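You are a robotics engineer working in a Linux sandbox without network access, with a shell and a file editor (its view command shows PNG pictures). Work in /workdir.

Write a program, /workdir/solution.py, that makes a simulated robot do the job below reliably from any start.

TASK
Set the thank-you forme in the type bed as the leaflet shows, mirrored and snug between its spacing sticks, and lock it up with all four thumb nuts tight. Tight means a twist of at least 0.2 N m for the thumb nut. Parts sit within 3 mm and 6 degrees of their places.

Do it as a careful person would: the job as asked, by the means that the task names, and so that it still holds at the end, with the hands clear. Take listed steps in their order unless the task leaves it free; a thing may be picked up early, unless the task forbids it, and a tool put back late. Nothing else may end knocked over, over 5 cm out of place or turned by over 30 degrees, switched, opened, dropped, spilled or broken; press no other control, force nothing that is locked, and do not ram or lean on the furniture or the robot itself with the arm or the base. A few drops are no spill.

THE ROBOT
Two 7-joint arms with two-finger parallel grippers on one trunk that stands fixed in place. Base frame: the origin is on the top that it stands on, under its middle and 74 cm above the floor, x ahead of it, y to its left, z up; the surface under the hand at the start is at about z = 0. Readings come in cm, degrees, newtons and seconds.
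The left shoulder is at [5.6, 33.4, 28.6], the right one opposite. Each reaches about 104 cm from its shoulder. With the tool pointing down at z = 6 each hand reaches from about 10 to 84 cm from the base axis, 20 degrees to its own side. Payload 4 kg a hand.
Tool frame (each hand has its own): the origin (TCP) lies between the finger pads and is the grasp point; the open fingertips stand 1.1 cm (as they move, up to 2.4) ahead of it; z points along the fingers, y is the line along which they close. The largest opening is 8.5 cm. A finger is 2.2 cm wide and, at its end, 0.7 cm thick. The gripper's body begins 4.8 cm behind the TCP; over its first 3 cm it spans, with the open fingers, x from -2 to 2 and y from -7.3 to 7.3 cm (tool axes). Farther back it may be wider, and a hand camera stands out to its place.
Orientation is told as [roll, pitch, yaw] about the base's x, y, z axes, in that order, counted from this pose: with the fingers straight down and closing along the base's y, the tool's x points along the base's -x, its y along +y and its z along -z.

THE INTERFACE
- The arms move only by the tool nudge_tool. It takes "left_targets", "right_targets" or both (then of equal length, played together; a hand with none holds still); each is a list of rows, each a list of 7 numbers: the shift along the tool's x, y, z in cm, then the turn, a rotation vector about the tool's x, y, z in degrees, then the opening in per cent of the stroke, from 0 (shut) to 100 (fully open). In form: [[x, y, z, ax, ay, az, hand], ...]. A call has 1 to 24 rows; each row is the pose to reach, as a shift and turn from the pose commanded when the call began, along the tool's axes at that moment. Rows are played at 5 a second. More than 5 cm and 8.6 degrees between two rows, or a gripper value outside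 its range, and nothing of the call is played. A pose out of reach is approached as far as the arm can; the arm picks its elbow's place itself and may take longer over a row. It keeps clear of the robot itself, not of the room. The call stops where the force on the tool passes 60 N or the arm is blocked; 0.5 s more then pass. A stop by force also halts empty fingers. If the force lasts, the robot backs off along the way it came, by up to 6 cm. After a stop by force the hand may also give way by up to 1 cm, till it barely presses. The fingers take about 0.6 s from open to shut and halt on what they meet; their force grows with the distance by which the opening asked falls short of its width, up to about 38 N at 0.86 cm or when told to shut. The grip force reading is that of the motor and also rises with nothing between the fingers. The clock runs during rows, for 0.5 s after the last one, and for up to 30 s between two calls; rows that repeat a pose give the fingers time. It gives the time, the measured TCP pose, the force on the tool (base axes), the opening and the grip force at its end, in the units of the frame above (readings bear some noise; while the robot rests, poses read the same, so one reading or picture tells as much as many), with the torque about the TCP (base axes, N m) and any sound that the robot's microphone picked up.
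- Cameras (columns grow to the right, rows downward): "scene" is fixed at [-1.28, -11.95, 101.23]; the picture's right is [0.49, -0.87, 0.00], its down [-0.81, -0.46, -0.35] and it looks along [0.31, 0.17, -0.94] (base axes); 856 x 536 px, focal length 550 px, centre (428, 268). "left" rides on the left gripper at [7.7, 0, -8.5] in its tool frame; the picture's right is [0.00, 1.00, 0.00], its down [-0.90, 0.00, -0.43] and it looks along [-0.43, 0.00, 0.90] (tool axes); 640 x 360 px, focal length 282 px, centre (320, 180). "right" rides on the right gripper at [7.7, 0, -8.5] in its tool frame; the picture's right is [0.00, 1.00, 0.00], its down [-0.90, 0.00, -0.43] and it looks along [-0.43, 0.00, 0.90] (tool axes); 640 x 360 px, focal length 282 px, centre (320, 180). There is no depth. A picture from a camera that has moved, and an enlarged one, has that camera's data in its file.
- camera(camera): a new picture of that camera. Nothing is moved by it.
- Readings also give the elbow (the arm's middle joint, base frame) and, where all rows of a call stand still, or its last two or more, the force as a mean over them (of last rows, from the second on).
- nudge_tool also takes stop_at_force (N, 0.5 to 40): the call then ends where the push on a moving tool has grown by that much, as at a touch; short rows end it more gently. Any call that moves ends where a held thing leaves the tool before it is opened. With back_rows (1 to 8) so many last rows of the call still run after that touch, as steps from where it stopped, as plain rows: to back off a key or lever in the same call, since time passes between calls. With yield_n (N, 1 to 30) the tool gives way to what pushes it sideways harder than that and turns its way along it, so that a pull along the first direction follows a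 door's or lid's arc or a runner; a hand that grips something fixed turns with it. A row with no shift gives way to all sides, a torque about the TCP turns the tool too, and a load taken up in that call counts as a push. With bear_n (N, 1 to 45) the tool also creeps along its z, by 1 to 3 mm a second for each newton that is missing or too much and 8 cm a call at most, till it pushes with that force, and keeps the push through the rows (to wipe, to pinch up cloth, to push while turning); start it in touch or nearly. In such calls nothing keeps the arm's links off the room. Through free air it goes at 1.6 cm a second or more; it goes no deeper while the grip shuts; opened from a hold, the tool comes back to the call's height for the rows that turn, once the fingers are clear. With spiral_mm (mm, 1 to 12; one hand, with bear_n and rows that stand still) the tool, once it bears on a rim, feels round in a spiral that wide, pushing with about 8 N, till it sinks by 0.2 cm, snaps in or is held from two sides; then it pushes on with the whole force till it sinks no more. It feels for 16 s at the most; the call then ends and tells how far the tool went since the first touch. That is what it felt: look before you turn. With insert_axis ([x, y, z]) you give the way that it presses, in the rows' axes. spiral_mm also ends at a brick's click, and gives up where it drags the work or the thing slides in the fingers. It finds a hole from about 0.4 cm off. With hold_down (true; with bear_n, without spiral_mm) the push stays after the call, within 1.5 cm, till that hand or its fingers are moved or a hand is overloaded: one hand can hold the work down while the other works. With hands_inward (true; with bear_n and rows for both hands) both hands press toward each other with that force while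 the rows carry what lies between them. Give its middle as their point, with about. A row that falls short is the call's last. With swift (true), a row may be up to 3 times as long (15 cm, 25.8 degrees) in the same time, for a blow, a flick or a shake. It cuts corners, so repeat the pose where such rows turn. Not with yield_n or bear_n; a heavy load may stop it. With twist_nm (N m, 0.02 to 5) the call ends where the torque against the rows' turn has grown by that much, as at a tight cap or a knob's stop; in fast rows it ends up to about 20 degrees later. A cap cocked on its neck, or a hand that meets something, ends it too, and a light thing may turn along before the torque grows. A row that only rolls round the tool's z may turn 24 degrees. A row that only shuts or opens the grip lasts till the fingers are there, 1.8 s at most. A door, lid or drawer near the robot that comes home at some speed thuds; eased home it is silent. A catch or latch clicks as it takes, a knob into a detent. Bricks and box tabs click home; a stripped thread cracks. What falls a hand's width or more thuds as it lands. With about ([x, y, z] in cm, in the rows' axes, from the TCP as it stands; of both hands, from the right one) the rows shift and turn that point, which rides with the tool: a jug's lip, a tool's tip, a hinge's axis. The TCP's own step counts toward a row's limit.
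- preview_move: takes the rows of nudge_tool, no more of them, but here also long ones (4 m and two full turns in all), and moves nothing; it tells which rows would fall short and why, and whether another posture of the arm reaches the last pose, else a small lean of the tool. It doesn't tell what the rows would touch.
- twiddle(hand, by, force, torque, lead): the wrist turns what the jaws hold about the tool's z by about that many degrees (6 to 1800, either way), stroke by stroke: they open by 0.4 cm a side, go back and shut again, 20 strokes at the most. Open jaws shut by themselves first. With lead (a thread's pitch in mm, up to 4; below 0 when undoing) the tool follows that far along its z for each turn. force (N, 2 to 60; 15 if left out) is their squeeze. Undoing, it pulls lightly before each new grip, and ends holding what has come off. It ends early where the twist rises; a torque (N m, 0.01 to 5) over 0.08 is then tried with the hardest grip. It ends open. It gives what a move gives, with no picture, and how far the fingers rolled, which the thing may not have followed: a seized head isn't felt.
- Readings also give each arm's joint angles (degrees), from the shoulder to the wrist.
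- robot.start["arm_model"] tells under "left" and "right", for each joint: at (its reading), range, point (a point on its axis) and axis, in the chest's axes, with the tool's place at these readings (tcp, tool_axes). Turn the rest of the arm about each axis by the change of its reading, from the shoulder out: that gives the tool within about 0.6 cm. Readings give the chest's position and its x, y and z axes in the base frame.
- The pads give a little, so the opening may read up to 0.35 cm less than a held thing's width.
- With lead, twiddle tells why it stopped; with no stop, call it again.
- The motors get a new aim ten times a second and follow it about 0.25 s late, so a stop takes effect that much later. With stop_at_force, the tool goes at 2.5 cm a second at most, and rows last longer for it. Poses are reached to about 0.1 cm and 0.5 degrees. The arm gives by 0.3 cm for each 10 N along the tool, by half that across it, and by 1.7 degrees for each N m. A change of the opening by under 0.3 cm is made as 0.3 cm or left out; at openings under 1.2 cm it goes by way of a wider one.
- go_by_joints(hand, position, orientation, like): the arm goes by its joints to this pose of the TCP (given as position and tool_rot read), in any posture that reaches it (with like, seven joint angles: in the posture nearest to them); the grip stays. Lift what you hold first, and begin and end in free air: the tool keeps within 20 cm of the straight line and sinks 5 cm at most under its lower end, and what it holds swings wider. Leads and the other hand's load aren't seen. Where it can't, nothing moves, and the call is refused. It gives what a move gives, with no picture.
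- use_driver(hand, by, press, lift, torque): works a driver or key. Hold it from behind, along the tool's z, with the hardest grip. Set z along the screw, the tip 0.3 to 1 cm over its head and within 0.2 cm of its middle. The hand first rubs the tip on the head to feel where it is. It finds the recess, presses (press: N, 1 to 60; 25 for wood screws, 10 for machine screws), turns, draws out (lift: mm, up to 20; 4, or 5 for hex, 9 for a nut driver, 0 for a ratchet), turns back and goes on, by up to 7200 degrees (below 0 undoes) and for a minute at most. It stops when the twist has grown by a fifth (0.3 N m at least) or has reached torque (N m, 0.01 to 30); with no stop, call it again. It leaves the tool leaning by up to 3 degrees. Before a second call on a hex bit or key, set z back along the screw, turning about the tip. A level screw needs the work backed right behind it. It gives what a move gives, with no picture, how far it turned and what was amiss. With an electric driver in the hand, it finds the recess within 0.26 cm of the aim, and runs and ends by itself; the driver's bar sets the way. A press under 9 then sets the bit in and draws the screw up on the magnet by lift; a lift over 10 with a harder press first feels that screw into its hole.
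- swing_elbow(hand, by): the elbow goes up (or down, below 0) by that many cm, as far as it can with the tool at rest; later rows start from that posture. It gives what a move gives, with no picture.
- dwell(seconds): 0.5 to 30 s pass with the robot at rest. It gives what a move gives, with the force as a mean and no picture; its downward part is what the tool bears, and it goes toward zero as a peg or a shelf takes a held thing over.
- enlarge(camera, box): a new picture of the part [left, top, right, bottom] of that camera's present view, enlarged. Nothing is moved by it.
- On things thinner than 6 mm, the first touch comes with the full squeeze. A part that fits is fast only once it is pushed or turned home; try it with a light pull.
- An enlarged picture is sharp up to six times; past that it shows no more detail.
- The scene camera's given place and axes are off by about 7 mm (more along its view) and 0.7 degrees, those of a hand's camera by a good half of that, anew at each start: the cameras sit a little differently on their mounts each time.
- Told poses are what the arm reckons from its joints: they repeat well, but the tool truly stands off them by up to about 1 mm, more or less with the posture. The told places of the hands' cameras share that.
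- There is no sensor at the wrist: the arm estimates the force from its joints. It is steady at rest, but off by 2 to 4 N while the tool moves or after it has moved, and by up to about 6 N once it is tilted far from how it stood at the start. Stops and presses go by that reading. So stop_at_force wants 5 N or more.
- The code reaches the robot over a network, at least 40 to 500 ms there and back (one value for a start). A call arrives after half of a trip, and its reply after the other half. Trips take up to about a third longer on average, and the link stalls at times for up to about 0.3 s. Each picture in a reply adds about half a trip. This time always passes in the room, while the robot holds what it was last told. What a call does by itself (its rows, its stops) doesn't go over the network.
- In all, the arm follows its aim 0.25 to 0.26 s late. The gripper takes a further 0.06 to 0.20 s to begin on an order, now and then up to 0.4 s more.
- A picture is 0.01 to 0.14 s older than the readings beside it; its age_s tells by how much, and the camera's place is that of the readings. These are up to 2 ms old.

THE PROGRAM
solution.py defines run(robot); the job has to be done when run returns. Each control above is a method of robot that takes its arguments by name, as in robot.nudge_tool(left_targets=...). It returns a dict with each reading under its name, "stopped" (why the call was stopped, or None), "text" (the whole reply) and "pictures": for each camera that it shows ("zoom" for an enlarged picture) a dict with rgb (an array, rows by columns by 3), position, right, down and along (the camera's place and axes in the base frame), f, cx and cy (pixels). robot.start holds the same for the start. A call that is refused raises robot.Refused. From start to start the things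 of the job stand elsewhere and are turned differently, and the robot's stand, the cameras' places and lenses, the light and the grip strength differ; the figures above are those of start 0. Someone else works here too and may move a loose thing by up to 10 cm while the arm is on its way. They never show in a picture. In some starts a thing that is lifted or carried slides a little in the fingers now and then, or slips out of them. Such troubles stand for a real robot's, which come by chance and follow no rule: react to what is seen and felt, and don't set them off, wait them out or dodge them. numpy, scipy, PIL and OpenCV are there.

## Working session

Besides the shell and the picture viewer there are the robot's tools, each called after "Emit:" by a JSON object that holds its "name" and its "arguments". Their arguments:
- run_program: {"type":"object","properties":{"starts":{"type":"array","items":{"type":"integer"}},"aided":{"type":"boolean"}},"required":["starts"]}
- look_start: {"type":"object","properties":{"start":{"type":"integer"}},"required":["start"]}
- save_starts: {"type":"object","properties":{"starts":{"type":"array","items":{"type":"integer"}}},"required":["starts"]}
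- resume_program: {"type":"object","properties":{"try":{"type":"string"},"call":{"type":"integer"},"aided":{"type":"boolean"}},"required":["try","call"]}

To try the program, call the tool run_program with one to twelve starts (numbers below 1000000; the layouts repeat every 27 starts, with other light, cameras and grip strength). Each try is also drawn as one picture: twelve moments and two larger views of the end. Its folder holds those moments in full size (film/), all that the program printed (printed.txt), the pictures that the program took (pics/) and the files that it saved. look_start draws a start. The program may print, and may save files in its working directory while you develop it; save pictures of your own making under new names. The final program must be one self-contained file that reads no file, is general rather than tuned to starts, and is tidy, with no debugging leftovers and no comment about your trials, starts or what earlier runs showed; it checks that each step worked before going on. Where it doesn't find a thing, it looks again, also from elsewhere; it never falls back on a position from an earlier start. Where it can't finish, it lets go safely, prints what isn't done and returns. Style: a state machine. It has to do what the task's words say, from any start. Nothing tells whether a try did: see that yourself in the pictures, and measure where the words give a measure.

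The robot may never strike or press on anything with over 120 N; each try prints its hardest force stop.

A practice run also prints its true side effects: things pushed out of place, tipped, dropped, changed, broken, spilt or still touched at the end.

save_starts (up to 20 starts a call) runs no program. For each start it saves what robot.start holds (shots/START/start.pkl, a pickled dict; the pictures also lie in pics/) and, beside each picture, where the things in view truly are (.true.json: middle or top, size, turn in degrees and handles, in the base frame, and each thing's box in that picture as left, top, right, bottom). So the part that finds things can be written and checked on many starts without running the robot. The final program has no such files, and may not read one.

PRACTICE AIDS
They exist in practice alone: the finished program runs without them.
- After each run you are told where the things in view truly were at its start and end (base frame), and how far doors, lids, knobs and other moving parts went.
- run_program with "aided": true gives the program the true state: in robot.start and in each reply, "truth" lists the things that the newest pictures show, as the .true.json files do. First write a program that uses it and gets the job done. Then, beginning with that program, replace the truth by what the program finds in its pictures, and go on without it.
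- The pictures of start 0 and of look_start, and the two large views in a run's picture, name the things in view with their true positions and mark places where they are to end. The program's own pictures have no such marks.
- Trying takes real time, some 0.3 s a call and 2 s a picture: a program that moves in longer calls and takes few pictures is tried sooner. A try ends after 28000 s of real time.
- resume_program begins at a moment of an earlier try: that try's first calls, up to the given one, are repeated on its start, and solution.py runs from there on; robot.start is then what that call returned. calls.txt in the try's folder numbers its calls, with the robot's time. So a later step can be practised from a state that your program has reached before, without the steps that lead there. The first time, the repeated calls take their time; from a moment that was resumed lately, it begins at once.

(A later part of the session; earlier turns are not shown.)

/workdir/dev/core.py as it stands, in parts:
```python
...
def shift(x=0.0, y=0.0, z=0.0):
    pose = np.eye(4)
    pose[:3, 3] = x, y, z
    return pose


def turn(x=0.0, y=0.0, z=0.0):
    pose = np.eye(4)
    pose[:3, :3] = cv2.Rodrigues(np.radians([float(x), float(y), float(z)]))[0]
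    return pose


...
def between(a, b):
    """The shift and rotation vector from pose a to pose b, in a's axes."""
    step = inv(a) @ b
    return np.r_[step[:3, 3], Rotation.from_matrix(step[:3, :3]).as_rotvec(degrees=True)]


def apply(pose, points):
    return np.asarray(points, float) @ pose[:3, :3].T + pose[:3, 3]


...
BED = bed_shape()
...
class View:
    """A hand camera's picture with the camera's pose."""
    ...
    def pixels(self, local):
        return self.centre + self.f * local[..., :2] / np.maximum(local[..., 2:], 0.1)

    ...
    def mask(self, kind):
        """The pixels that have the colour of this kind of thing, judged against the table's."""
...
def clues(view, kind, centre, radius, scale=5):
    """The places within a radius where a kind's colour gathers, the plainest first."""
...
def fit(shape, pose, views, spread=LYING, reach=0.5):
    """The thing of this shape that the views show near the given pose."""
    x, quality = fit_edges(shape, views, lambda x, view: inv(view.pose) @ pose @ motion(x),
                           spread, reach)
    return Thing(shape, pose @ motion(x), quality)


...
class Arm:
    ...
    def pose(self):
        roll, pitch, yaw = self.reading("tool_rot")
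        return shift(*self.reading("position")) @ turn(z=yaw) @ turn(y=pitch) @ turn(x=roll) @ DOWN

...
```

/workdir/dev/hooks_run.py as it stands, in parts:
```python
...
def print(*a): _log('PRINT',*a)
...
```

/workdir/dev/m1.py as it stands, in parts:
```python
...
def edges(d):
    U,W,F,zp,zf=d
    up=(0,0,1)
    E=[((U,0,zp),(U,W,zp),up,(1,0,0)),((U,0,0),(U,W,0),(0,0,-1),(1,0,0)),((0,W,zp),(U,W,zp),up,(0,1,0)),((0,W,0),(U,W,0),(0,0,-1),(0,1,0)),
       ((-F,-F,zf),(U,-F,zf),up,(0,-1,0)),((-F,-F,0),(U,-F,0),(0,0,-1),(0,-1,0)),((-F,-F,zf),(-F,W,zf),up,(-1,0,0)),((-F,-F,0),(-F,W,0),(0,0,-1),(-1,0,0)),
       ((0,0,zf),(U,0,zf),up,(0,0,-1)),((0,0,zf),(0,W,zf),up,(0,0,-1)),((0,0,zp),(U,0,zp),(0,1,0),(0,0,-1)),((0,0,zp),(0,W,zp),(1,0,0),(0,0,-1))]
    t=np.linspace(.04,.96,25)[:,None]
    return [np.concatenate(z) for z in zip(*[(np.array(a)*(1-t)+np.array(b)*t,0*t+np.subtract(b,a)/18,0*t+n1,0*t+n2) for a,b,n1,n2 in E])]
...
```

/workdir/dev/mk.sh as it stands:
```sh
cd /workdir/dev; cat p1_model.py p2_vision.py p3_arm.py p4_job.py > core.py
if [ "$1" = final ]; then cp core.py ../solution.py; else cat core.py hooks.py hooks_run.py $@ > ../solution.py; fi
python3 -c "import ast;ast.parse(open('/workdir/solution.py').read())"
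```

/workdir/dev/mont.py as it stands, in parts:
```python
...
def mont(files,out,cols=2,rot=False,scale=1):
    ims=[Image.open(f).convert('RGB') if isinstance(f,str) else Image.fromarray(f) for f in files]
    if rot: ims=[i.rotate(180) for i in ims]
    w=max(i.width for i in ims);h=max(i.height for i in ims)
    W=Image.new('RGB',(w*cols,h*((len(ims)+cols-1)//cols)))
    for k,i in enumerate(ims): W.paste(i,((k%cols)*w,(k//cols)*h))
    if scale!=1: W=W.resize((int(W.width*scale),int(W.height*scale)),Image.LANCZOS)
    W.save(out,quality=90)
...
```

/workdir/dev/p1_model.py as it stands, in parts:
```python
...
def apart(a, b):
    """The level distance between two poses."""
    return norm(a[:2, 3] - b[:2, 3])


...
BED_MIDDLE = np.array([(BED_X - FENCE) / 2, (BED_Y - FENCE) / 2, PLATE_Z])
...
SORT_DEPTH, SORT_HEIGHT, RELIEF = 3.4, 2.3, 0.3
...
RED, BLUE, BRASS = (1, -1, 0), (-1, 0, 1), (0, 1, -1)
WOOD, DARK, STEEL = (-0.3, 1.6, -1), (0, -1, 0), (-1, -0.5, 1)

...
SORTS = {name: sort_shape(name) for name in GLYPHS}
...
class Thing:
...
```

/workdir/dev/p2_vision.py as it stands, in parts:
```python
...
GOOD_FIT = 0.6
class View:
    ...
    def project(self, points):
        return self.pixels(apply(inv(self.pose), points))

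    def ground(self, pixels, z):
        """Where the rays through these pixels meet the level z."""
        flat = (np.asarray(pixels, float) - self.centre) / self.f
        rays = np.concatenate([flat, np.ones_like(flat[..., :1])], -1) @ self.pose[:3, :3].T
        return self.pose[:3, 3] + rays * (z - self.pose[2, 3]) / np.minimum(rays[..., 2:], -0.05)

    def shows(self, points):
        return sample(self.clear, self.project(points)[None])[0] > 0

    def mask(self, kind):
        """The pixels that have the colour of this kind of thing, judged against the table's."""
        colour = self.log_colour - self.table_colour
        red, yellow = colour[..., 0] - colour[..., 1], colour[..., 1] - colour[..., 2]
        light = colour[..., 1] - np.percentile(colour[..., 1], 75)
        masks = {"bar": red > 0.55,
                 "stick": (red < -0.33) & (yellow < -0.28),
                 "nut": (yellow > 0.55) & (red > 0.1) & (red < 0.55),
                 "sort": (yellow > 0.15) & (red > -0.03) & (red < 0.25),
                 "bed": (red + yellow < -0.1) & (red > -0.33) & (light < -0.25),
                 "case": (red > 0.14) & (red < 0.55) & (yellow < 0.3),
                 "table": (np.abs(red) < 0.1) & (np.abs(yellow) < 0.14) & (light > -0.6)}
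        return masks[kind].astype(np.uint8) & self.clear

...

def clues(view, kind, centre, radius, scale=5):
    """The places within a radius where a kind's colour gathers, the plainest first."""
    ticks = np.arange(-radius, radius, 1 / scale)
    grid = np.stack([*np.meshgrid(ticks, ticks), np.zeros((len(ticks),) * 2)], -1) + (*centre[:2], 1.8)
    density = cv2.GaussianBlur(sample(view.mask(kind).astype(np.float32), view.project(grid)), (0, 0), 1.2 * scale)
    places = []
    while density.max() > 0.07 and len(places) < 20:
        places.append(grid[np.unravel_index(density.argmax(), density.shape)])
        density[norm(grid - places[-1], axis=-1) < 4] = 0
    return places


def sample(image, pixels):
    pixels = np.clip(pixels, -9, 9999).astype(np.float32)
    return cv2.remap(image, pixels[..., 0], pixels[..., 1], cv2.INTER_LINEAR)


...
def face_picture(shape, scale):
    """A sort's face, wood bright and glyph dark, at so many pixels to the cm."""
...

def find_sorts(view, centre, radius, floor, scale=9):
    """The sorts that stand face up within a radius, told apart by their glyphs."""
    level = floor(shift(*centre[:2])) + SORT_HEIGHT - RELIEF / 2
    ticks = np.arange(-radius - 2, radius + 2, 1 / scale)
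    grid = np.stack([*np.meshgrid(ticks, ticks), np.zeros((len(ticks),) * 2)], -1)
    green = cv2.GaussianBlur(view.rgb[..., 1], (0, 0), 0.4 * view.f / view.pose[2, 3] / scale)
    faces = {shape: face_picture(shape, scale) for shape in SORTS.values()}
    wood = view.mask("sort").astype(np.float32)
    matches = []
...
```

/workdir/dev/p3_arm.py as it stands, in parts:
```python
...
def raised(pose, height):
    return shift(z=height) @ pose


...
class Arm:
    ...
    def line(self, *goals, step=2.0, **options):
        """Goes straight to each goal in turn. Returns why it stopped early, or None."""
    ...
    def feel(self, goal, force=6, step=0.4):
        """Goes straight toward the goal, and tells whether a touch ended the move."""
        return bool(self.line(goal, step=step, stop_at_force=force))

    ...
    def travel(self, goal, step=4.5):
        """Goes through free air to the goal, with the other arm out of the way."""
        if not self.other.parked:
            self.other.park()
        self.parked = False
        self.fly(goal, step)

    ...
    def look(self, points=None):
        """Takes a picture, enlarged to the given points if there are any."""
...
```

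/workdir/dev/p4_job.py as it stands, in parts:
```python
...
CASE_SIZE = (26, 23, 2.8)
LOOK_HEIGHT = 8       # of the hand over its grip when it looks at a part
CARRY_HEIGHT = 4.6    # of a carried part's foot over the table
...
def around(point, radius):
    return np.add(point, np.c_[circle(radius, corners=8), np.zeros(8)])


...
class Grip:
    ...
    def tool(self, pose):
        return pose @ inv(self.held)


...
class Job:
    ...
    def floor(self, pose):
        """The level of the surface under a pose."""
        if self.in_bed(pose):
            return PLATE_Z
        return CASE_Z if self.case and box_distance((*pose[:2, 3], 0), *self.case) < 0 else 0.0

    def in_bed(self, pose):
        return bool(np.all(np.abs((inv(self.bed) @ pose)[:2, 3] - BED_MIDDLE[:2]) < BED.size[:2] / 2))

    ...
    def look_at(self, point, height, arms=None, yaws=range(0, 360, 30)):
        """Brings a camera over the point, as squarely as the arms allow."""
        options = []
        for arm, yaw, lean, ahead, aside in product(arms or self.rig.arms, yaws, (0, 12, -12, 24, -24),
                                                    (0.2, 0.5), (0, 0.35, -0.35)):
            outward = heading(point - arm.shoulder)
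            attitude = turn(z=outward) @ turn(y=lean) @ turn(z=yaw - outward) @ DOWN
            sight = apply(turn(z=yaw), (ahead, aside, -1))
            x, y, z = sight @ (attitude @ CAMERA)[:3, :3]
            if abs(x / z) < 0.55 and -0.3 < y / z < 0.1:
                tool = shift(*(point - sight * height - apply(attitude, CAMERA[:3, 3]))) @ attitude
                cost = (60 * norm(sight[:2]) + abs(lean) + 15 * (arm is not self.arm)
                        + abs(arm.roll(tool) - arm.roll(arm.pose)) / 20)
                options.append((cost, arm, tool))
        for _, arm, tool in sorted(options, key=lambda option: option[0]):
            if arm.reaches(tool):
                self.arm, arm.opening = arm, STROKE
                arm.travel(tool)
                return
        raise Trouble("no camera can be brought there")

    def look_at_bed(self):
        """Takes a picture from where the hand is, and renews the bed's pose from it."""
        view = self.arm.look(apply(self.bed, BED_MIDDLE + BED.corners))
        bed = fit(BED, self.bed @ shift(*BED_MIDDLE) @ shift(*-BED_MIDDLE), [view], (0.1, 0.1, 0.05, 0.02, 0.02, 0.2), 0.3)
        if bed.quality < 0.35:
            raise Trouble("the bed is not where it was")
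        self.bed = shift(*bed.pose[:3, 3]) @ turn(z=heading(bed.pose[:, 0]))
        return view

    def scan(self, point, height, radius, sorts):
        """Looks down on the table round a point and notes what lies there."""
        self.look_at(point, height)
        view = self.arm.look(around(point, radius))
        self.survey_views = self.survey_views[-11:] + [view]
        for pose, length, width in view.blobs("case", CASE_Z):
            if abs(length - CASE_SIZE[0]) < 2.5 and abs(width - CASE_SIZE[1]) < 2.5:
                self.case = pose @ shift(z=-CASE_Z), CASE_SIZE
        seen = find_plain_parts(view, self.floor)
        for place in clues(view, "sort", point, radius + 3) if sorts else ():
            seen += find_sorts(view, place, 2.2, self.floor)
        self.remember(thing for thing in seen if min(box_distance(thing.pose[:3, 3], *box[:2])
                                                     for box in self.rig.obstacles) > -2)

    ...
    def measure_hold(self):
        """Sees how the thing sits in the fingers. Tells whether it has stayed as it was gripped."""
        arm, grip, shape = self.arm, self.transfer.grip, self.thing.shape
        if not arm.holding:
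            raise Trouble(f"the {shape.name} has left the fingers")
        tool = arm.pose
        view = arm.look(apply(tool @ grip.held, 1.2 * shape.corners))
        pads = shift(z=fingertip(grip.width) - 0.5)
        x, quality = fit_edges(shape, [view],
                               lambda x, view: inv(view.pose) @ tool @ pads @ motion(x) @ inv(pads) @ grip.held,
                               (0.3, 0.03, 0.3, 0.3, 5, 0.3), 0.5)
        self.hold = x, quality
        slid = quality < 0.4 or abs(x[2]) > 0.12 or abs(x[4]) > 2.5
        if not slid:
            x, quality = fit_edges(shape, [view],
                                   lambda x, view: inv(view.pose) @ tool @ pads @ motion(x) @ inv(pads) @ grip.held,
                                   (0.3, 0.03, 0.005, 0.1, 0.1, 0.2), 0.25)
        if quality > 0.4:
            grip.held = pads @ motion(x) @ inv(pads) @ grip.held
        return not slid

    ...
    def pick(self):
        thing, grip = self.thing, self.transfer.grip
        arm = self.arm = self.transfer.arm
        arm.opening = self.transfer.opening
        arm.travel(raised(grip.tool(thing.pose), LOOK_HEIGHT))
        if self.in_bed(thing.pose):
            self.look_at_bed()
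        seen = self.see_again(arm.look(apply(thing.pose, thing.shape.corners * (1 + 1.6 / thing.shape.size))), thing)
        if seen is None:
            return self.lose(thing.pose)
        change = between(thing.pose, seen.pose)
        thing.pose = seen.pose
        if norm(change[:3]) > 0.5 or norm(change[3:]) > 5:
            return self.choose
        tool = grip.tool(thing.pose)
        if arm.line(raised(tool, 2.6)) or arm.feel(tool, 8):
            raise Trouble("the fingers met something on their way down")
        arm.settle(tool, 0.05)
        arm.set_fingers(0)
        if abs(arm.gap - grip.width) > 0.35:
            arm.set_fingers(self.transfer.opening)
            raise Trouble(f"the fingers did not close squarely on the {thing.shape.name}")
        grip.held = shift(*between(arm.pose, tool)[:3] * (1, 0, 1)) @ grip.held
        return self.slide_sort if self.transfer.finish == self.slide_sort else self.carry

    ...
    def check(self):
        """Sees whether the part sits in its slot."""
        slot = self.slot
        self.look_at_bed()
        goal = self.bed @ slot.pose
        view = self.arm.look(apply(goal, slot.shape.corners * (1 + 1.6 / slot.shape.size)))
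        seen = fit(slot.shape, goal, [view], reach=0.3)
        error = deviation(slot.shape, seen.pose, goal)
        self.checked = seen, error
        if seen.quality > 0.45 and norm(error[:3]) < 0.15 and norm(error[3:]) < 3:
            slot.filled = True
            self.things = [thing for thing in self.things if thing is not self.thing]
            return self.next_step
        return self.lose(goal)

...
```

```bash
cd /workdir/dev && cat > rl.py <<'E'
import glob,json,pickle,numpy as np,cv2,os
from PIL import Image
from core import *
from mont import mont
class Run:
    def __init__(s,n):
        s.dir=glob.glob('/workdir/runs/%03d_*'%n)[0]
        s.meta=pickle.load(open(s.dir+'/views.pkl','rb'))
        fs=sorted((f for f in glob.glob(s.dir+'/pics/*.png') if '/000_' not in f),key=lambda f:int(os.path.basename(f).split('_')[0]))
        s.f={m['n']:f for m,f in zip(s.meta,fs)}; s.m={m['n']:m for m in s.meta}
    def view(s,n,err=None,col=None):
        m=s.m[n]; p=json.load(open(s.f[n][:-4]+'.json')); p['rgb']=np.array(Image.open(s.f[n]).convert('RGB'))
        c=m['col'] if col is None else col
        return View(p,m['gap'],m['err'] if err is None else err,c)
def draw(view,items,scale=1,img=None):
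    im=cv2.resize(view.rgb.astype(np.uint8) if img is None else img,None,fx=scale,fy=scale,interpolation=cv2.INTER_CUBIC)
    for shape,pose,*c in items:
        local=inv(view.pose)@pose
        points, along, face, other_face, outward, contrast = shape.edges.transpose(1, 0, 2)
        sight = inv(local)[:3, 3] - points
        shown = ((sight * face).sum(1) > 0) != ((sight * other_face).sum(1) > 0)
        for u,v in (view.pixels(apply(local,points[shown]))+0.5)*scale-0.5:
            if 0<=u<im.shape[1] and 0<=v<im.shape[0]: im[int(round(v))%im.shape[0],int(round(u))%im.shape[1]]=c[0] if c else (0,255,0)
    return im
def save(im,name): Image.fromarray(im).save('/workdir/v/'+name)
E
cat mont.py; python3 -c "
from rl import *
r=Run(8)
bed=shift(46.67,-3.61)@turn(z=89.9)
ims=[draw(r.view(n),[(BED,bed)]) for n in (65,76,29,79)]
mont(ims,'/workdir/v/a.png',2)"
```

```text
import sys
from PIL import Image
def mont(files,out,cols=2,rot=False,scale=1):
    ims=[Image.open(f).convert('RGB') if isinstance(f,str) else Image.fromarray(f) for f in files]
    if rot: ims=[i.rotate(180) for i in ims]
    w=max(i.width for i in ims);h=max(i.height for i in ims)
    W=Image.new('RGB',(w*cols,h*((len(ims)+cols-1)//cols)))
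    for k,i in enumerate(ims): W.paste(i,((k%cols)*w,(k//cols)*h))
    if scale!=1: W=W.resize((int(W.width*scale),int(W.height*scale)),Image.LANCZOS)
    W.save(out,quality=90)
if __name__=='__main__':
    mont(sys.argv[4:],sys.argv[1],int(sys.argv[2]),scale=float(sys.argv[3]))
```

View /workdir/v/a.png

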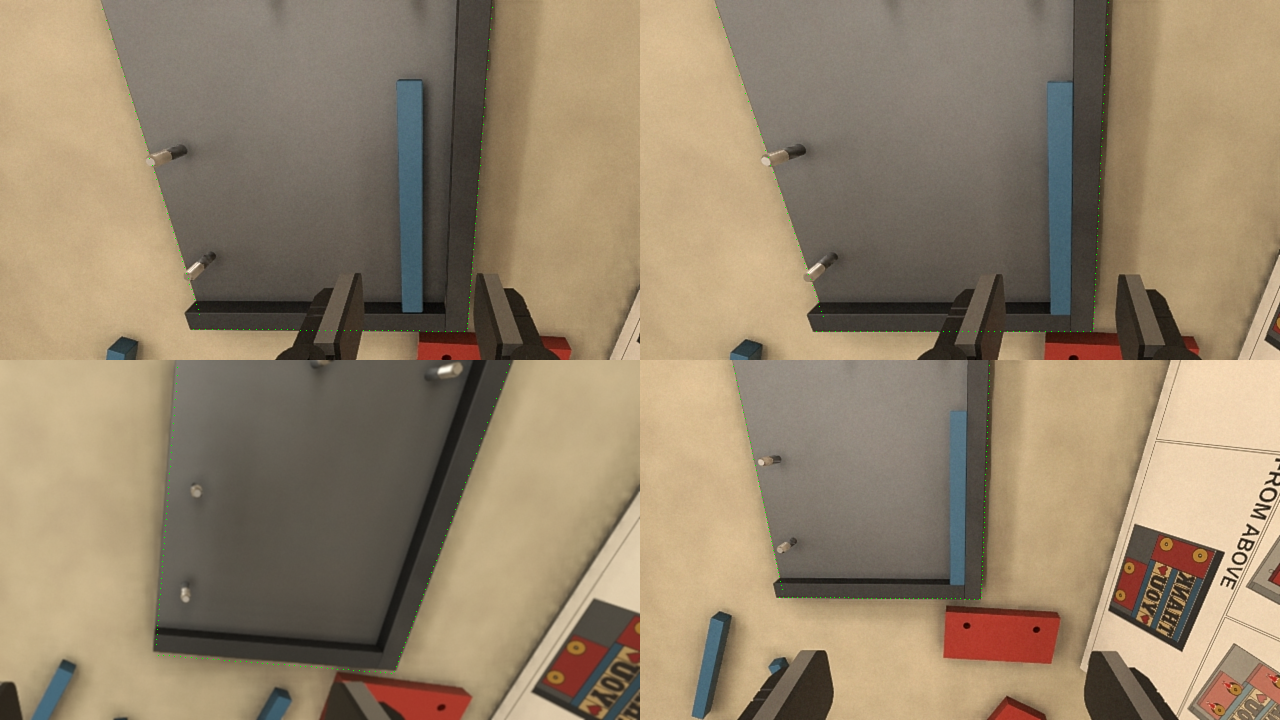

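```bash
cd /workdir/dev && python3 -c "
from rl import *
r=Run(8)
bed=shift(46.67,-3.61)@turn(z=89.9)
ims=[]
for n in (65,76):
    v=r.view(n); b=fit(BED,bed,[v],(0.1,0.1,0.05,0.02,0.02,0.2),0.3); print(between(bed,b.pose).round(2),b.quality)
    ims.append(draw(v,[(BED,bed),(BED,b.pose,(255,0,0))],3)[:,3*340:3*520])
mont(ims,'/workdir/v/a.png',2)"
```

```text
[-0.09 -0.01 -0.03 -0.   -0.    0.05] 0.919410310428254
[ 0.05 -0.18  0.15  0.01 -0.01 -0.02] 0.7938294778134941
```

View /workdir/v/a.png

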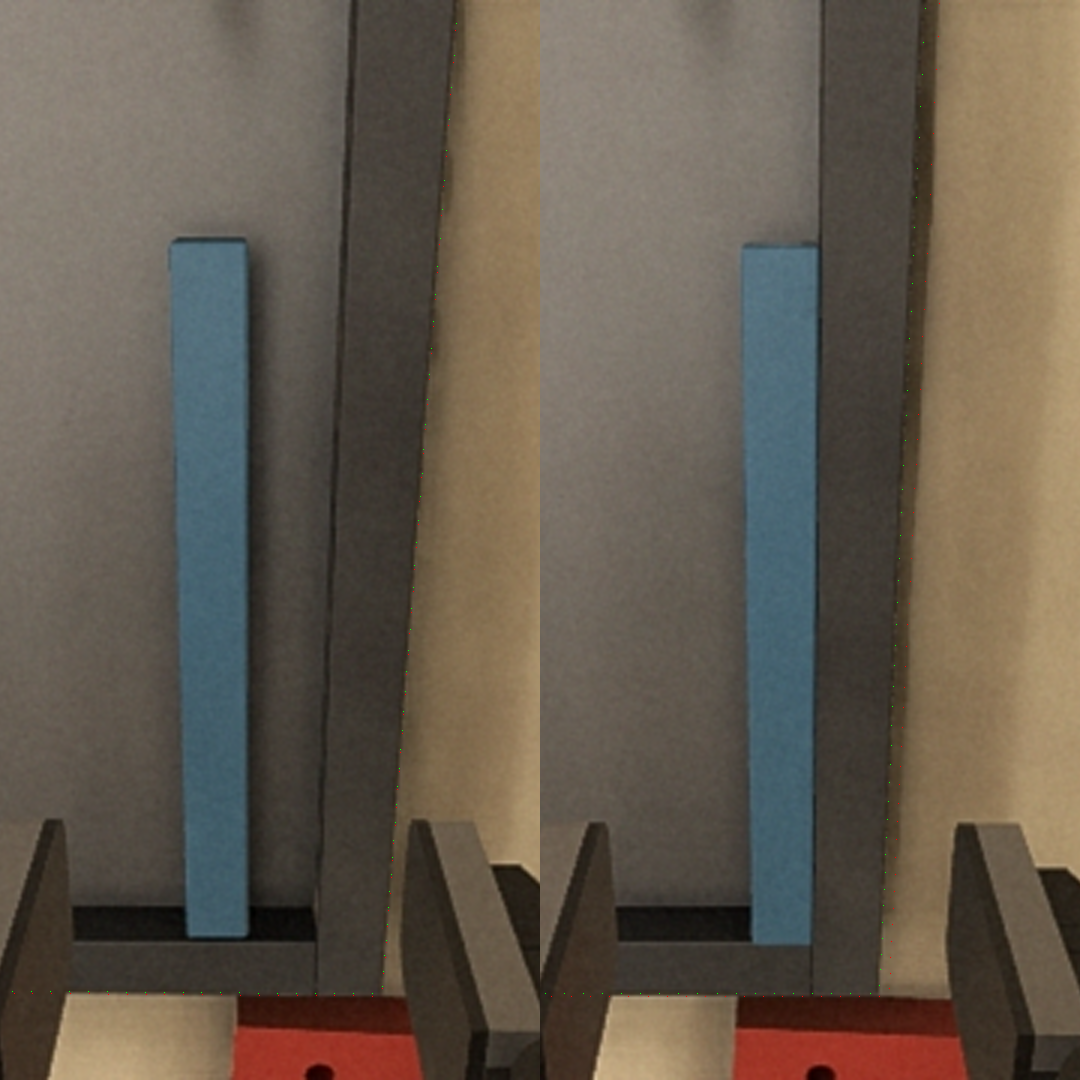

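```bash
cd /workdir/dev && sed -i 's/(0, -1, 0), (-1, -0.5, 1)/(0, -1, 0), (-1, 0, 1)/' p1_model.py && sh mk.sh && python3 -c "
from rl import *
r=Run(8)
bed=shift(46.67,-3.61)@turn(z=89.9)
for n in (6,8,10,12,14,16,19,21,23,25,27,29,65,76,79,81,92,108,124):
    v=r.view(n,err=r.m[31 if r.m[n]['arm']=='left' else 65]['err']); b=fit(BED,bed,[v],(0.1,0.1,0.05,0.02,0.02,0.2),0.3); print(n,between(bed,b.pose).round(2),round(b.quality,2))
v=r.view(31); m=v.mask('sort')
mont([v.rgb.astype(np.uint8),np.dstack([m*255,v.mask('case')*255,v.mask('table')*255])],'/workdir/v/a.png',2)
print(clues(v,'sort',apply(bed,(36,10,0)),20),v.f,v.pose[:3,3])"
```

```text
6 [-0.04  0.02  0.    0.    0.    0.06] 0.79
8 [-0.08  0.03 -0.04 -0.    0.    0.05] 0.77
10 [-0.04  0.01 -0.03 -0.    0.    0.07] 0.88
12 [-0.01  0.02 -0.   -0.    0.   -0.  ] 0.83
14 [-0.05  0.04 -0.02  0.    0.    0.02] 0.93
16 [ 0.02  0.05 -0.06 -0.    0.    0.04] 0.95
19 [ 0.02  0.01  0.02 -0.   -0.   -0.  ] 0.9
21 [-0.02 -0.   -0.01 -0.    0.    0.05] 0.95
23 [-0.04  0.05  0.01  0.    0.   -0.05] 0.83
25 [ 0.02  0.02 -0.01 -0.    0.    0.08] 0.86
27 [-0.    0.   -0.01 -0.    0.    0.03] 0.93
29 [ 0.02  0.02  0.02 -0.   -0.    0.06] 0.92
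65 [-0.08 -0.01 -0.04 -0.   -0.    0.04] 0.85
76 [-0.08 -0.01 -0.05 -0.    0.    0.12] 0.81
79 [-0.06  0.07 -0.07 -0.    0.    0.08] 0.93
81 [-0.07 -0.   -0.04 -0.   -0.    0.03] 0.87
92 [-0.06 -0.01 -0.04 -0.    0.    0.12] 0.76
108 [-0.07  0.01 -0.03 -0.    0.    0.1 ] 0.76
124 [-0.05 -0.02 -0.05 -0.    0.    0.12] 0.76
[array([27.13284705, 25.80739845,  1.8       ]), array([39.73284705, 36.20739845,  1.8       ]), array([39.73284705, 25.80739845,  1.8       ]), array([34.13284705, 26.20739845,  1.8       ]), array([32.73284705, 42.80739845,  1.8       ]), array([39.33284705, 41.80739845,  1.8       ]), array([39.13284705, 31.80739845,  1.8       ]), array([27.73284705, 31.00739845,  1.8       ]), array([32.93284705, 30.20739845,  1.8       ]), array([27.93284705, 36.60739845,  1.8       ])] 397.8 [31.30669412 35.74695528 33.38552503]
```

View /workdir/v/a.png

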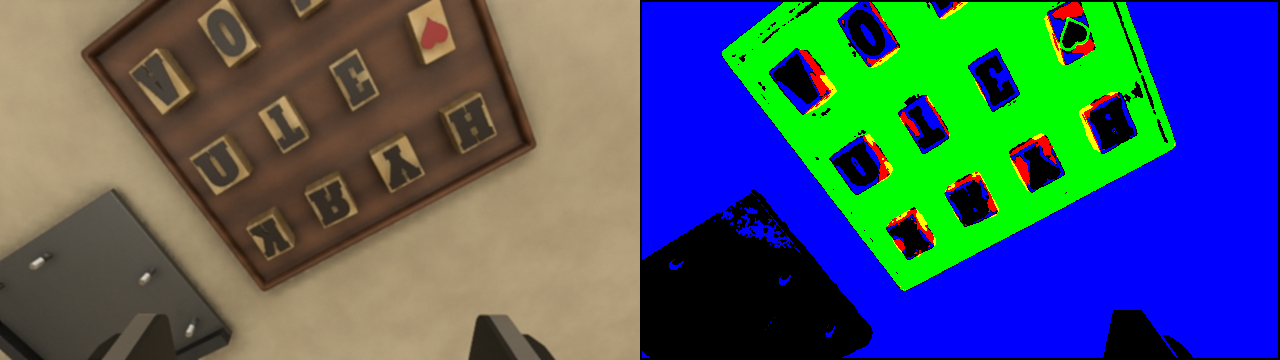

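```bash
cd /workdir/dev && cat > ed.py <<'E'
def rep(f,a,b,n=1):
    s=open(f).read(); assert s.count(a)>=1,('missing',a[:60]); assert n!=1 or s.count(a)==1,('many',a[:60]); open(f,'w').write(s.replace(a,b))
def between(f,a,b,new):
    s=open(f).read(); i=s.index(a); j=s.index(b,i+1) if b else len(s); open(f,'w').write(s[:i]+new+s[j:])
M,V,A,J='p1_model.py','p2_vision.py','p3_arm.py','p4_job.py'
E
python3 - <<'E'
from ed import *
between(V,'def clues(','def sample(','')
rep(V,'''"sort": (yellow > 0.15) & (red > -0.03) & (red < 0.25),''','''"sort": (yellow > -0.06) & (red > -0.06) & (red < 0.2),''')
between(V,'def find_sorts(',None,'''def match_glyphs(view, centre, radius, floor, scale=9):
    """Compares the view within a radius with the face of each sort, turned every way.

    For each place that looks like a sort, yields the rival matches there, the best first."""
    level = floor(shift(*centre[:2])) + SORT_HEIGHT - RELIEF / 2
    ticks = np.arange(-radius - 2, radius + 2, 1 / scale)
    grid = np.stack([*np.meshgrid(ticks, ticks), np.zeros((len(ticks),) * 2)], -1)
    green = cv2.GaussianBlur(view.rgb[..., 1], (0, 0), 0.4 * view.f / view.pose[2, 3] / scale)
    faces = {shape: face_picture(shape, scale) for shape in SORTS.values()}
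    wood = view.mask("sort").astype(np.float32)
    matches = []
    for yaw in range(0, 180, 5):
        plane = shift(*centre[:2], level) @ turn(z=yaw)
        pixels = view.pixels(apply(inv(view.pose) @ plane, grid))
        plan = sample(green, pixels)
        patch = np.ones((2 * scale,) * 2, np.uint8)
        likely = ((cv2.blur(sample(wood, pixels), (3 * scale,) * 2) > 0.06)
                  & (cv2.erode(plan, patch) < 0.7 * cv2.dilate(plan, patch))
                  & (cv2.erode(sample(view.clear, pixels), patch) > 0))
        for (shape, face), half_turns in product(faces.items(), (0, 1)) if likely.any() else ():
            score = cv2.matchTemplate(plan, np.rot90(face, 2 * half_turns).copy(), cv2.TM_CCOEFF_NORMED)
            for row, column in np.argwhere((score > 0.55) & (score == cv2.dilate(score, None))):
                if likely[row + face.shape[0] // 2, column + face.shape[1] // 2]:
                    y, x = ticks[[row, column]] + (np.array(face.shape) - 1) / 2 / scale
                    matches.append(Thing(shape, plane @ shift(x, y) @ turn(z=180 * half_turns),
                                         score[row, column]))
    matches.sort(key=lambda match: -match.quality)
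    while matches:
        first, rivals = matches[0], {}
        for match in matches:
            if apart(match.pose, first.pose) < 1 and match.quality > first.quality - 0.12:
                rivals.setdefault((match.shape, match.pose[:3, 0] @ first.pose[:3, 0] > 0), match)
        matches = [match for match in matches if apart(match.pose, first.pose) > 2]
        yield list(rivals.values())[:4]


def find_sorts(view, centre, radius, floor):
    """The sorts that stand face up within a radius, told apart by their glyphs."""
    things = []
    for rivals in match_glyphs(view, centre, radius, floor):
        fits = []
        for match in rivals:
            pose = match.pose.copy()
            base = floor(pose)
            pose[:3, 3] = view.ground(view.project(pose[:3, 3]), base + SORT_HEIGHT - RELIEF / 2)
            pose[2, 3] = base + SORT_HEIGHT / 2
            thing = fit(match.shape, pose, [view], reach=0.15)
            fits.append((thing.quality + match.quality, thing))
        things.append(max(fits, key=lambda pair: pair[0])[1])
    return [thing for thing in things if thing.quality > GOOD_FIT
            and view.shows(apply(thing.pose, thing.shape.corners[1::2])).all()]


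''')
rep(J,'''        for place in clues(view, "sort", point, radius + 3) if sorts else ():
            seen += find_sorts(view, place, 2.2, self.floor)
''','''        for rivals in islice(match_glyphs(view, point, radius, self.floor), 24) if sorts else ():
            place = rivals[0].pose[:3, 3]
            seen += find_sorts(self.arm.look(around(place, 3.5)), place, 1.5, self.floor)
''')
rep(J,'(0.2, 0.5), (0, 0.35, -0.35)):','(0.15, 0.4), (0, 0.35, -0.35)):')
rep(J,'-0.3 < y / z < 0.1','-0.12 < y / z < 0.1')
rep(J,'self.bed @ shift(*BED_MIDDLE) @ shift(*-BED_MIDDLE), [view], (0.1, 0.1, 0.05, 0.02, 0.02, 0.2), 0.3)','self.bed @ shift(z=-self.bed[2, 3]), [view], (0.1, 0.1, 0.03, 0.02, 0.02, 0.1), 0.3)')
rep(J,'''        arm.travel(raised(grip.tool(thing.pose), LOOK_HEIGHT))
        if self.in_bed(thing.pose):
            self.look_at_bed()
''','''        arm.travel(raised(grip.tool(thing.pose), LOOK_HEIGHT))
        if self.in_bed(thing.pose):
            self.look_at_bed()
        arm.line(raised(grip.tool(thing.pose), HOVER))
''')
rep(J,'if arm.line(raised(tool, 2.6)) or arm.feel(tool, 8):','if arm.line(raised(tool, 2.2), tool, step=0.4, stop_at_force=8):')
rep(J,'''LOOK_HEIGHT = 8 ''','''HOVER = 3
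LOOK_HEIGHT = 8 ''')
rep(J,'abs(x[2]) > 0.12','abs(x[2]) > 0.25')
rep(J,'norm(error[:3]) < 0.15','norm(error[:3]) < 0.2')
E
sh mk.sh
```

```text
(no output)
```

Emit:
{"name": "run_program", "arguments": {"starts": [0], "aided": true}}

```text
start 0: the program ran to its end; ended at 1297 s after 770 calls; force stops 1, the hardest at 65 N; side effects: none; picture: runs/009_start0/film.png
truly, at the start (base frame, cm): spacing stick middle [21.5, -13.6, 0.7], turned -115.0 degrees; letter t type middle [33.3, 30.8, 1.7], turned -89.0 degrees; letter h type middle [40.1, 42.9, 1.7], turned 91.0 degrees; letter a type middle [26.4, 24.7, 1.7], turned -86.0 degrees; letter n type middle [26.2, 36.7, 1.7], turned -89.0 degrees; letter k type middle [40.4, 24.9, 1.7], turned 89.0 degrees; spacing stick middle [29.7, -19.1, 0.7], turned -78.0 degrees; heart ornament middle [33.1, 42.8, 1.7], turned -93.0 degrees; letter y type middle [40.2, 36.9, 1.7], turned -89.0 degrees; letter o type middle [26.3, 30.7, 1.7], turned -87.0 degrees; letter u type middle [33.4, 24.8, 1.7], turned 91.0 degrees; heart ornament middle [26.1, 42.7, 1.7], turned 95.0 degrees; spacing stick middle [39.3, -14.9, 0.7], turned -105.0 degrees; lock bar middle [50.0, -9.5, 0.7], turned 177.0 degrees; lock bar middle [50.8, -23.0, 0.7], turned 60.0 degrees; thumb nut middle [21.1, -22.9, 0.8], turned -74.0 degrees
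truly, at the end (base frame, cm): spacing stick middle [36.8, 2.9, 1.7], turned -90.0 degrees; letter t type middle [43.8, -2.4, 2.2], turned -90.0 degrees; letter h type middle [43.8, 0.2, 2.2], turned -90.0 degrees; letter a type middle [43.8, 2.9, 2.2], turned -90.0 degrees; letter n type middle [43.7, 5.5, 2.2], turned -90.0 degrees; letter k type middle [43.7, 8.1, 2.2], turned -90.0 degrees; spacing stick middle [41.5, 3.0, 1.7], turned -90.0 degrees; heart ornament middle [39.2, -2.5, 2.2], turned -90.0 degrees; letter y type middle [39.2, 0.1, 2.2], turned -90.0 degrees; letter o type middle [39.2, 2.8, 2.2], turned -90.0 degrees; letter u type middle [39.1, 5.6, 2.2], turned -90.0 degrees; heart ornament middle [39.1, 8.3, 2.2], turned -90.0 degrees; spacing stick middle [46.1, 3.0, 1.7], turned -90.0 degrees; lock bar middle [41.3, 12.0, 1.7], turned -180.0 degrees; lock bar middle [33.6, 3.0, 1.7], turned -89.0 degrees; thumb nut middle [60.6, 26.3, 1.3], turned -7.0 degrees
```

```bash
cd /workdir/runs/009_start0 && grep -v '^   #' log.txt | grep -E 'PRINT|hold |fit check|END|search|measure_hold|found' | cut -c1-150 | head -130
```

```text
 case (33.33 33.82 0.00 y90.8 t0.0) found ['A', 'E', 'H', 'K', 'N', 'O', 'R', 'T', 'U', 'Y', 'b nut', 'b nut', 'b nut', 'b nut', 'heart', 'k bar', 'k 
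  fit measure_hold spacing stick [-0.08, -0.05, 0.07, -0.01, 0.05, -0.23] q0.91
  fit measure_hold spacing stick [-0.01, -0.05, 0.0, -0.01, 0.01, -0.15] q0.92
 hold True spacing stick (44.58 3.00 5.31 y89.9 t0.5) q0.00 ~spacing d(-0.02 -0.10 0.01) y-0 tilt1
  fit check spacing stick [-0.05, 0.06, -0.01, 0.0, -0.0, -0.08] q0.94
  fit measure_hold T [-0.03, -0.04, 0.06, -0.12, 1.79, -0.1] q0.75
  fit measure_hold T [0.0, -0.04, -0.0, -0.02, 0.12, 0.02] q0.73
 hold True T (42.32 -2.24 5.79 y90.2 t0.2) q0.00 ~t type d(-0.08 -0.04 -0.01) y0 tilt0
  fit check T [0.01, 0.02, 0.01, -0.0, -0.01, -0.01] q0.96
  fit measure_hold H [0.03, -0.01, 0.02, -0.06, 0.36, -0.04] q0.70
  fit measure_hold H [0.03, -0.01, 0.0, -0.01, 0.05, -0.03] q0.71
 hold True H (42.25 0.33 5.72 y90.0 t0.1) q0.00 ~h type d(0.05 -0.07 0.02) y0 tilt0
  fit check H [-0.13, 0.02, 0.02, 0.0, -0.0, -0.0] q0.79
  fit measure_hold A [0.09, -0.05, -0.01, -0.03, 0.92, 0.04] q0.76
  fit measure_hold A [0.08, -0.06, -0.0, -0.02, 0.09, 0.03] q0.75
 hold True A (42.25 3.36 5.85 y90.5 t0.4) q0.00 ~a type d(-0.05 -0.04 0.05) y-1 tilt1
  fit check A [-0.0, 0.03, 0.01, 0.0, -0.0, 0.26] q0.87
  fit measure_hold N [0.02, -0.05, -0.05, -0.04, 0.47, 0.01] q0.85
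  fit measure_hold N [-0.02, -0.05, -0.0, -0.0, 0.04, -0.01] q0.84
 hold True N (42.23 5.69 5.66 y90.1 t0.2) q0.00 ~n type d(0.03 -0.11 -0.04) y0 tilt0
  fit check N [0.05, 0.03, 0.01, 0.0, 0.0, -0.03] q0.86
  fit measure_hold K [0.01, -0.04, -0.07, 0.04, 0.12, -0.12] q0.75
  fit measure_hold K [-0.04, -0.04, -0.0, 0.0, 0.02, -0.09] q0.74
 hold True K (42.39 8.26 5.74 y90.1 t0.3) q0.00 ~k type d(0.09 -0.04 0.04) y0 tilt1
  fit check K [0.06, 0.03, 0.01, 0.0, -0.01, 0.16] q0.86
  fit measure_hold spacing stick [-0.02, -0.05, 0.14, -0.07, -0.69, -0.13] q0.97
  fit measure_hold spacing stick [-0.0, -0.04, 0.0, -0.01, 0.0, -0.1] q0.92
 hold True spacing stick (40.06 2.84 5.34 y90.0 t0.5) q0.00 ~spacing d(-0.04 -0.06 0.04) y-0 tilt1
  fit check spacing stick [0.01, 0.02, -0.0, -0.0, -0.0, -0.09] q0.98
  fit measure_hold heart [0.03, 0.01, -0.03, 0.06, 1.01, -0.05] q0.89
  fit measure_hold heart [0.01, 0.01, -0.0, 0.02, 0.1, -0.05] q0.87
 hold True heart (37.65 -2.27 5.87 y90.1 t0.1) q0.00 ~heart o d(-0.05 -0.07 -0.03) y0 tilt0
  fit check heart [0.07, 0.03, 0.0, -0.0, -0.0, -0.13] q0.78
  fit measure_hold Y [0.02, -0.01, -0.02, -0.01, 0.6, -0.1] q0.84
  fit measure_hold Y [-0.0, -0.01, -0.0, -0.0, 0.04, -0.06] q0.84
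 hold True Y (37.76 0.21 5.78 y90.1 t0.2) q0.00 ~y type d(-0.04 0.01 -0.02) y0 tilt0
  fit check Y [-0.06, 0.04, 0.01, 0.0, -0.0, -0.12] q0.80
  fit measure_hold O [0.04, -0.04, -0.09, 0.05, 0.52, -0.13] q0.85
  fit measure_hold O [-0.03, -0.04, -0.0, 0.01, 0.04, -0.07] q0.85
 hold True O (37.51 3.11 5.71 y90.3 t0.2) q0.00 ~o type d(0.01 -0.09 0.01) y0 tilt0
  fit check O [-0.04, 0.07, 0.02, -0.0, -0.0, -0.05] q0.88
  fit measure_hold U [0.05, -0.08, -0.07, -0.09, 0.48, 0.11] q0.78
  fit measure_hold U [-0.01, -0.08, -0.0, -0.03, 0.01, 0.09] q0.77
 hold True U (37.71 5.80 5.80 y89.9 t0.3) q0.00 ~u type d(0.11 -0.00 0.00) y-0 tilt0
  fit check U [-0.0, 0.09, 0.02, -0.0, -0.01, 0.35] q0.90
STATE search heart in line 2 #356 real 448
 case (33.32 33.56 0.00 y91.0 t0.0) found ['E', 'R', 'b nut', 'b nut', 'b nut', 'b nut', 'heart', 'k bar', 'k bar', 'stick']
  fit measure_hold heart [0.0, -0.01, -0.03, 0.05, 0.16, -0.02] q0.96
  fit measure_hold heart [-0.02, -0.01, -0.0, 0.02, 0.07, -0.04] q0.96
 hold True heart (37.67 8.47 5.71 y90.1 t0.2) q0.00 ~heart o d(0.07 -0.03 0.01) y0 tilt0
  fit check heart [0.09, 0.21, 0.01, 0.0, -0.01, 0.74] q0.85
STATE search heart in line 2 #407 real 515
 case (33.32 33.56 0.00 y91.0 t0.0) found ['E', 'R', 'b nut', 'b nut', 'b nut', 'b nut', 'heart', 'k bar', 'k bar', 'stick']
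  fit check heart [0.08, 0.04, 0.01, 0.0, -0.01, 0.1] q0.85
  fit measure_hold spacing stick [-0.05, -0.05, 0.1, -0.08, -0.4, -0.12] q0.94
  fit measure_hold spacing stick [-0.04, -0.05, 0.0, -0.01, 0.01, -0.11] q0.92
 hold True spacing stick (35.27 2.85 5.26 y90.3 t0.4) q0.00 ~spacing d(-0.03 -0.05 -0.04) y0 tilt0
  fit check spacing stick [-0.03, 0.02, -0.0, -0.0, -0.0, 0.05] q0.98
  fit measure_hold lock bar [-0.03, -0.04, -0.02, 0.03, -0.06, -0.03] q0.99
  fit measure_hold lock bar [-0.04, -0.04, -0.0, 0.01, -0.04, -0.03] q0.98
 hold True lock bar (41.29 12.09 5.30 y0.0 t0.0) q0.00 ~lock ba d(-0.01 -0.01 -0.00) y0 tilt0
  fit check lock bar [-0.04, 0.01, -0.01, -0.0, -0.0, 0.48] q0.76
  fit measure_hold lock bar [0.01, -0.03, -0.01, -0.01, 0.34, 0.2] q1.00
  fit measure_hold lock bar [0.01, -0.03, 0.0, -0.0, 0.05, 0.16] q0.99
 hold True lock bar (33.66 2.79 5.29 y89.5 t0.5) q0.00 ~lock ba d(-0.04 -0.01 -0.01) y1 tilt1
  fit check lock bar [0.03, 0.04, 0.01, -0.0, 0.0, 0.46] q0.83
  fit measure_hold thumb nut [-0.37, -0.04, 0.39, 0.03, -7.51, -0.01] q0.85
 hold False thumb nut (44.35 12.85 4.89 y89.9 t7.6) q0.00 
  fit check thumb nut [0.01, 0.12, 0.0, 0.01, 0.0, -4.15] q0.33
STATE search thumb nut 1 #532 real 729
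 case (33.28 33.57 0.00 y91.0 t0.0) found ['E', 'R', 'b nut']
  fit measure_hold thumb nut [0.29, 0.02, -0.35, 0.13, 2.4, -0.0] q0.80
 hold False thumb nut (44.82 12.98 5.61 y90.0 t2.6) q0.00 ~thumb n d(0.32 -0.02 0.41) y-82 tilt1
PRINT start_nut: the nut did not go onto its stud
STATE search thumb nut 1 #561 real 779
 case (33.17 33.91 0.00 y90.9 t0.0) found ['E', 'R', 'b nut', 'b nut']
  fit measure_hold thumb nut [0.14, 0.06, -0.14, 0.07, 0.17, -0.0] q0.94
  fit measure_hold thumb nut [0.04, 0.05, -0.0, 0.08, -0.01, 0.0] q0.91
 hold True thumb nut (44.76 13.14 5.46 y89.9 t0.2) q0.00 
PRINT start_nut: the nut did not go onto its stud
STATE search thumb nut 1 #590 real 831
 case (34.03 32.39 0.00 y90.7 t0.0) found ['E', 'R', 'b nut']
  fit measure_hold thumb nut [-0.35, 0.01, 0.78, 0.2, 14.2, -0.03] q0.75
 hold False thumb nut (44.25 13.21 4.62 y149.3 t14.3) q0.00 ~thumb n d(-0.25 0.01 -0.78) y-125 tilt180
PRINT start_nut: the nut did not go onto its stud
STATE search thumb nut 1 #614 real 874
 case (33.16 33.73 0.00 y90.9 t0.0) found ['E', 'R', 'b nut']
  fit measure_hold thumb nut [0.27, -0.02, -0.29, -1.03, -1.05, 0.0] q0.83
 hold False thumb nut (44.46 13.47 5.70 y-179.8 t1.6) q0.00 
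PRINT start_nut: the nut did not go onto its stud
STATE search thumb nut 1 #646 real 933
 case (33.18 31.86 0.00 y1.0 t0.0) found ['E', 'R']
STATE search thumb nut 1 #662 real 947
 case (33.26 33.59 0.00 y91.0 t0.0) found ['E', 'R']
STATE search thumb nut 1 #678 real 963
 case (33.26 33.59 0.00 y91.0 t0.0) found ['E', 'R']
STATE search thumb nut 1 #694 real 980
 case (33.15 33.57 0.00 y90.9 t0.0) found ['E', 'R', 'b nut']
STATE search thumb nut 1 #702 real 991
 case (33.36 33.04 0.00 y90.9 t0.0) found ['E', 'R']
STATE search thumb nut 1 #719 real 1010
 case (33.38 33.97 0.00 y90.9 t0.0) found ['E', 'R']
STATE search thumb nut 1 #735 real 1026
 case (33.19 33.55 0.00 y90.9 t0.0) found ['E', 'R']
STATE search thumb nut 1 #752 real 1044
 case (33.35 30.77 0.00 y1.0 t0.0) found ['E', 'R']
PRINT Not done: thumb nut 1, thumb nut 2, thumb nut 3, thumb nut 4.
END real 1062
```

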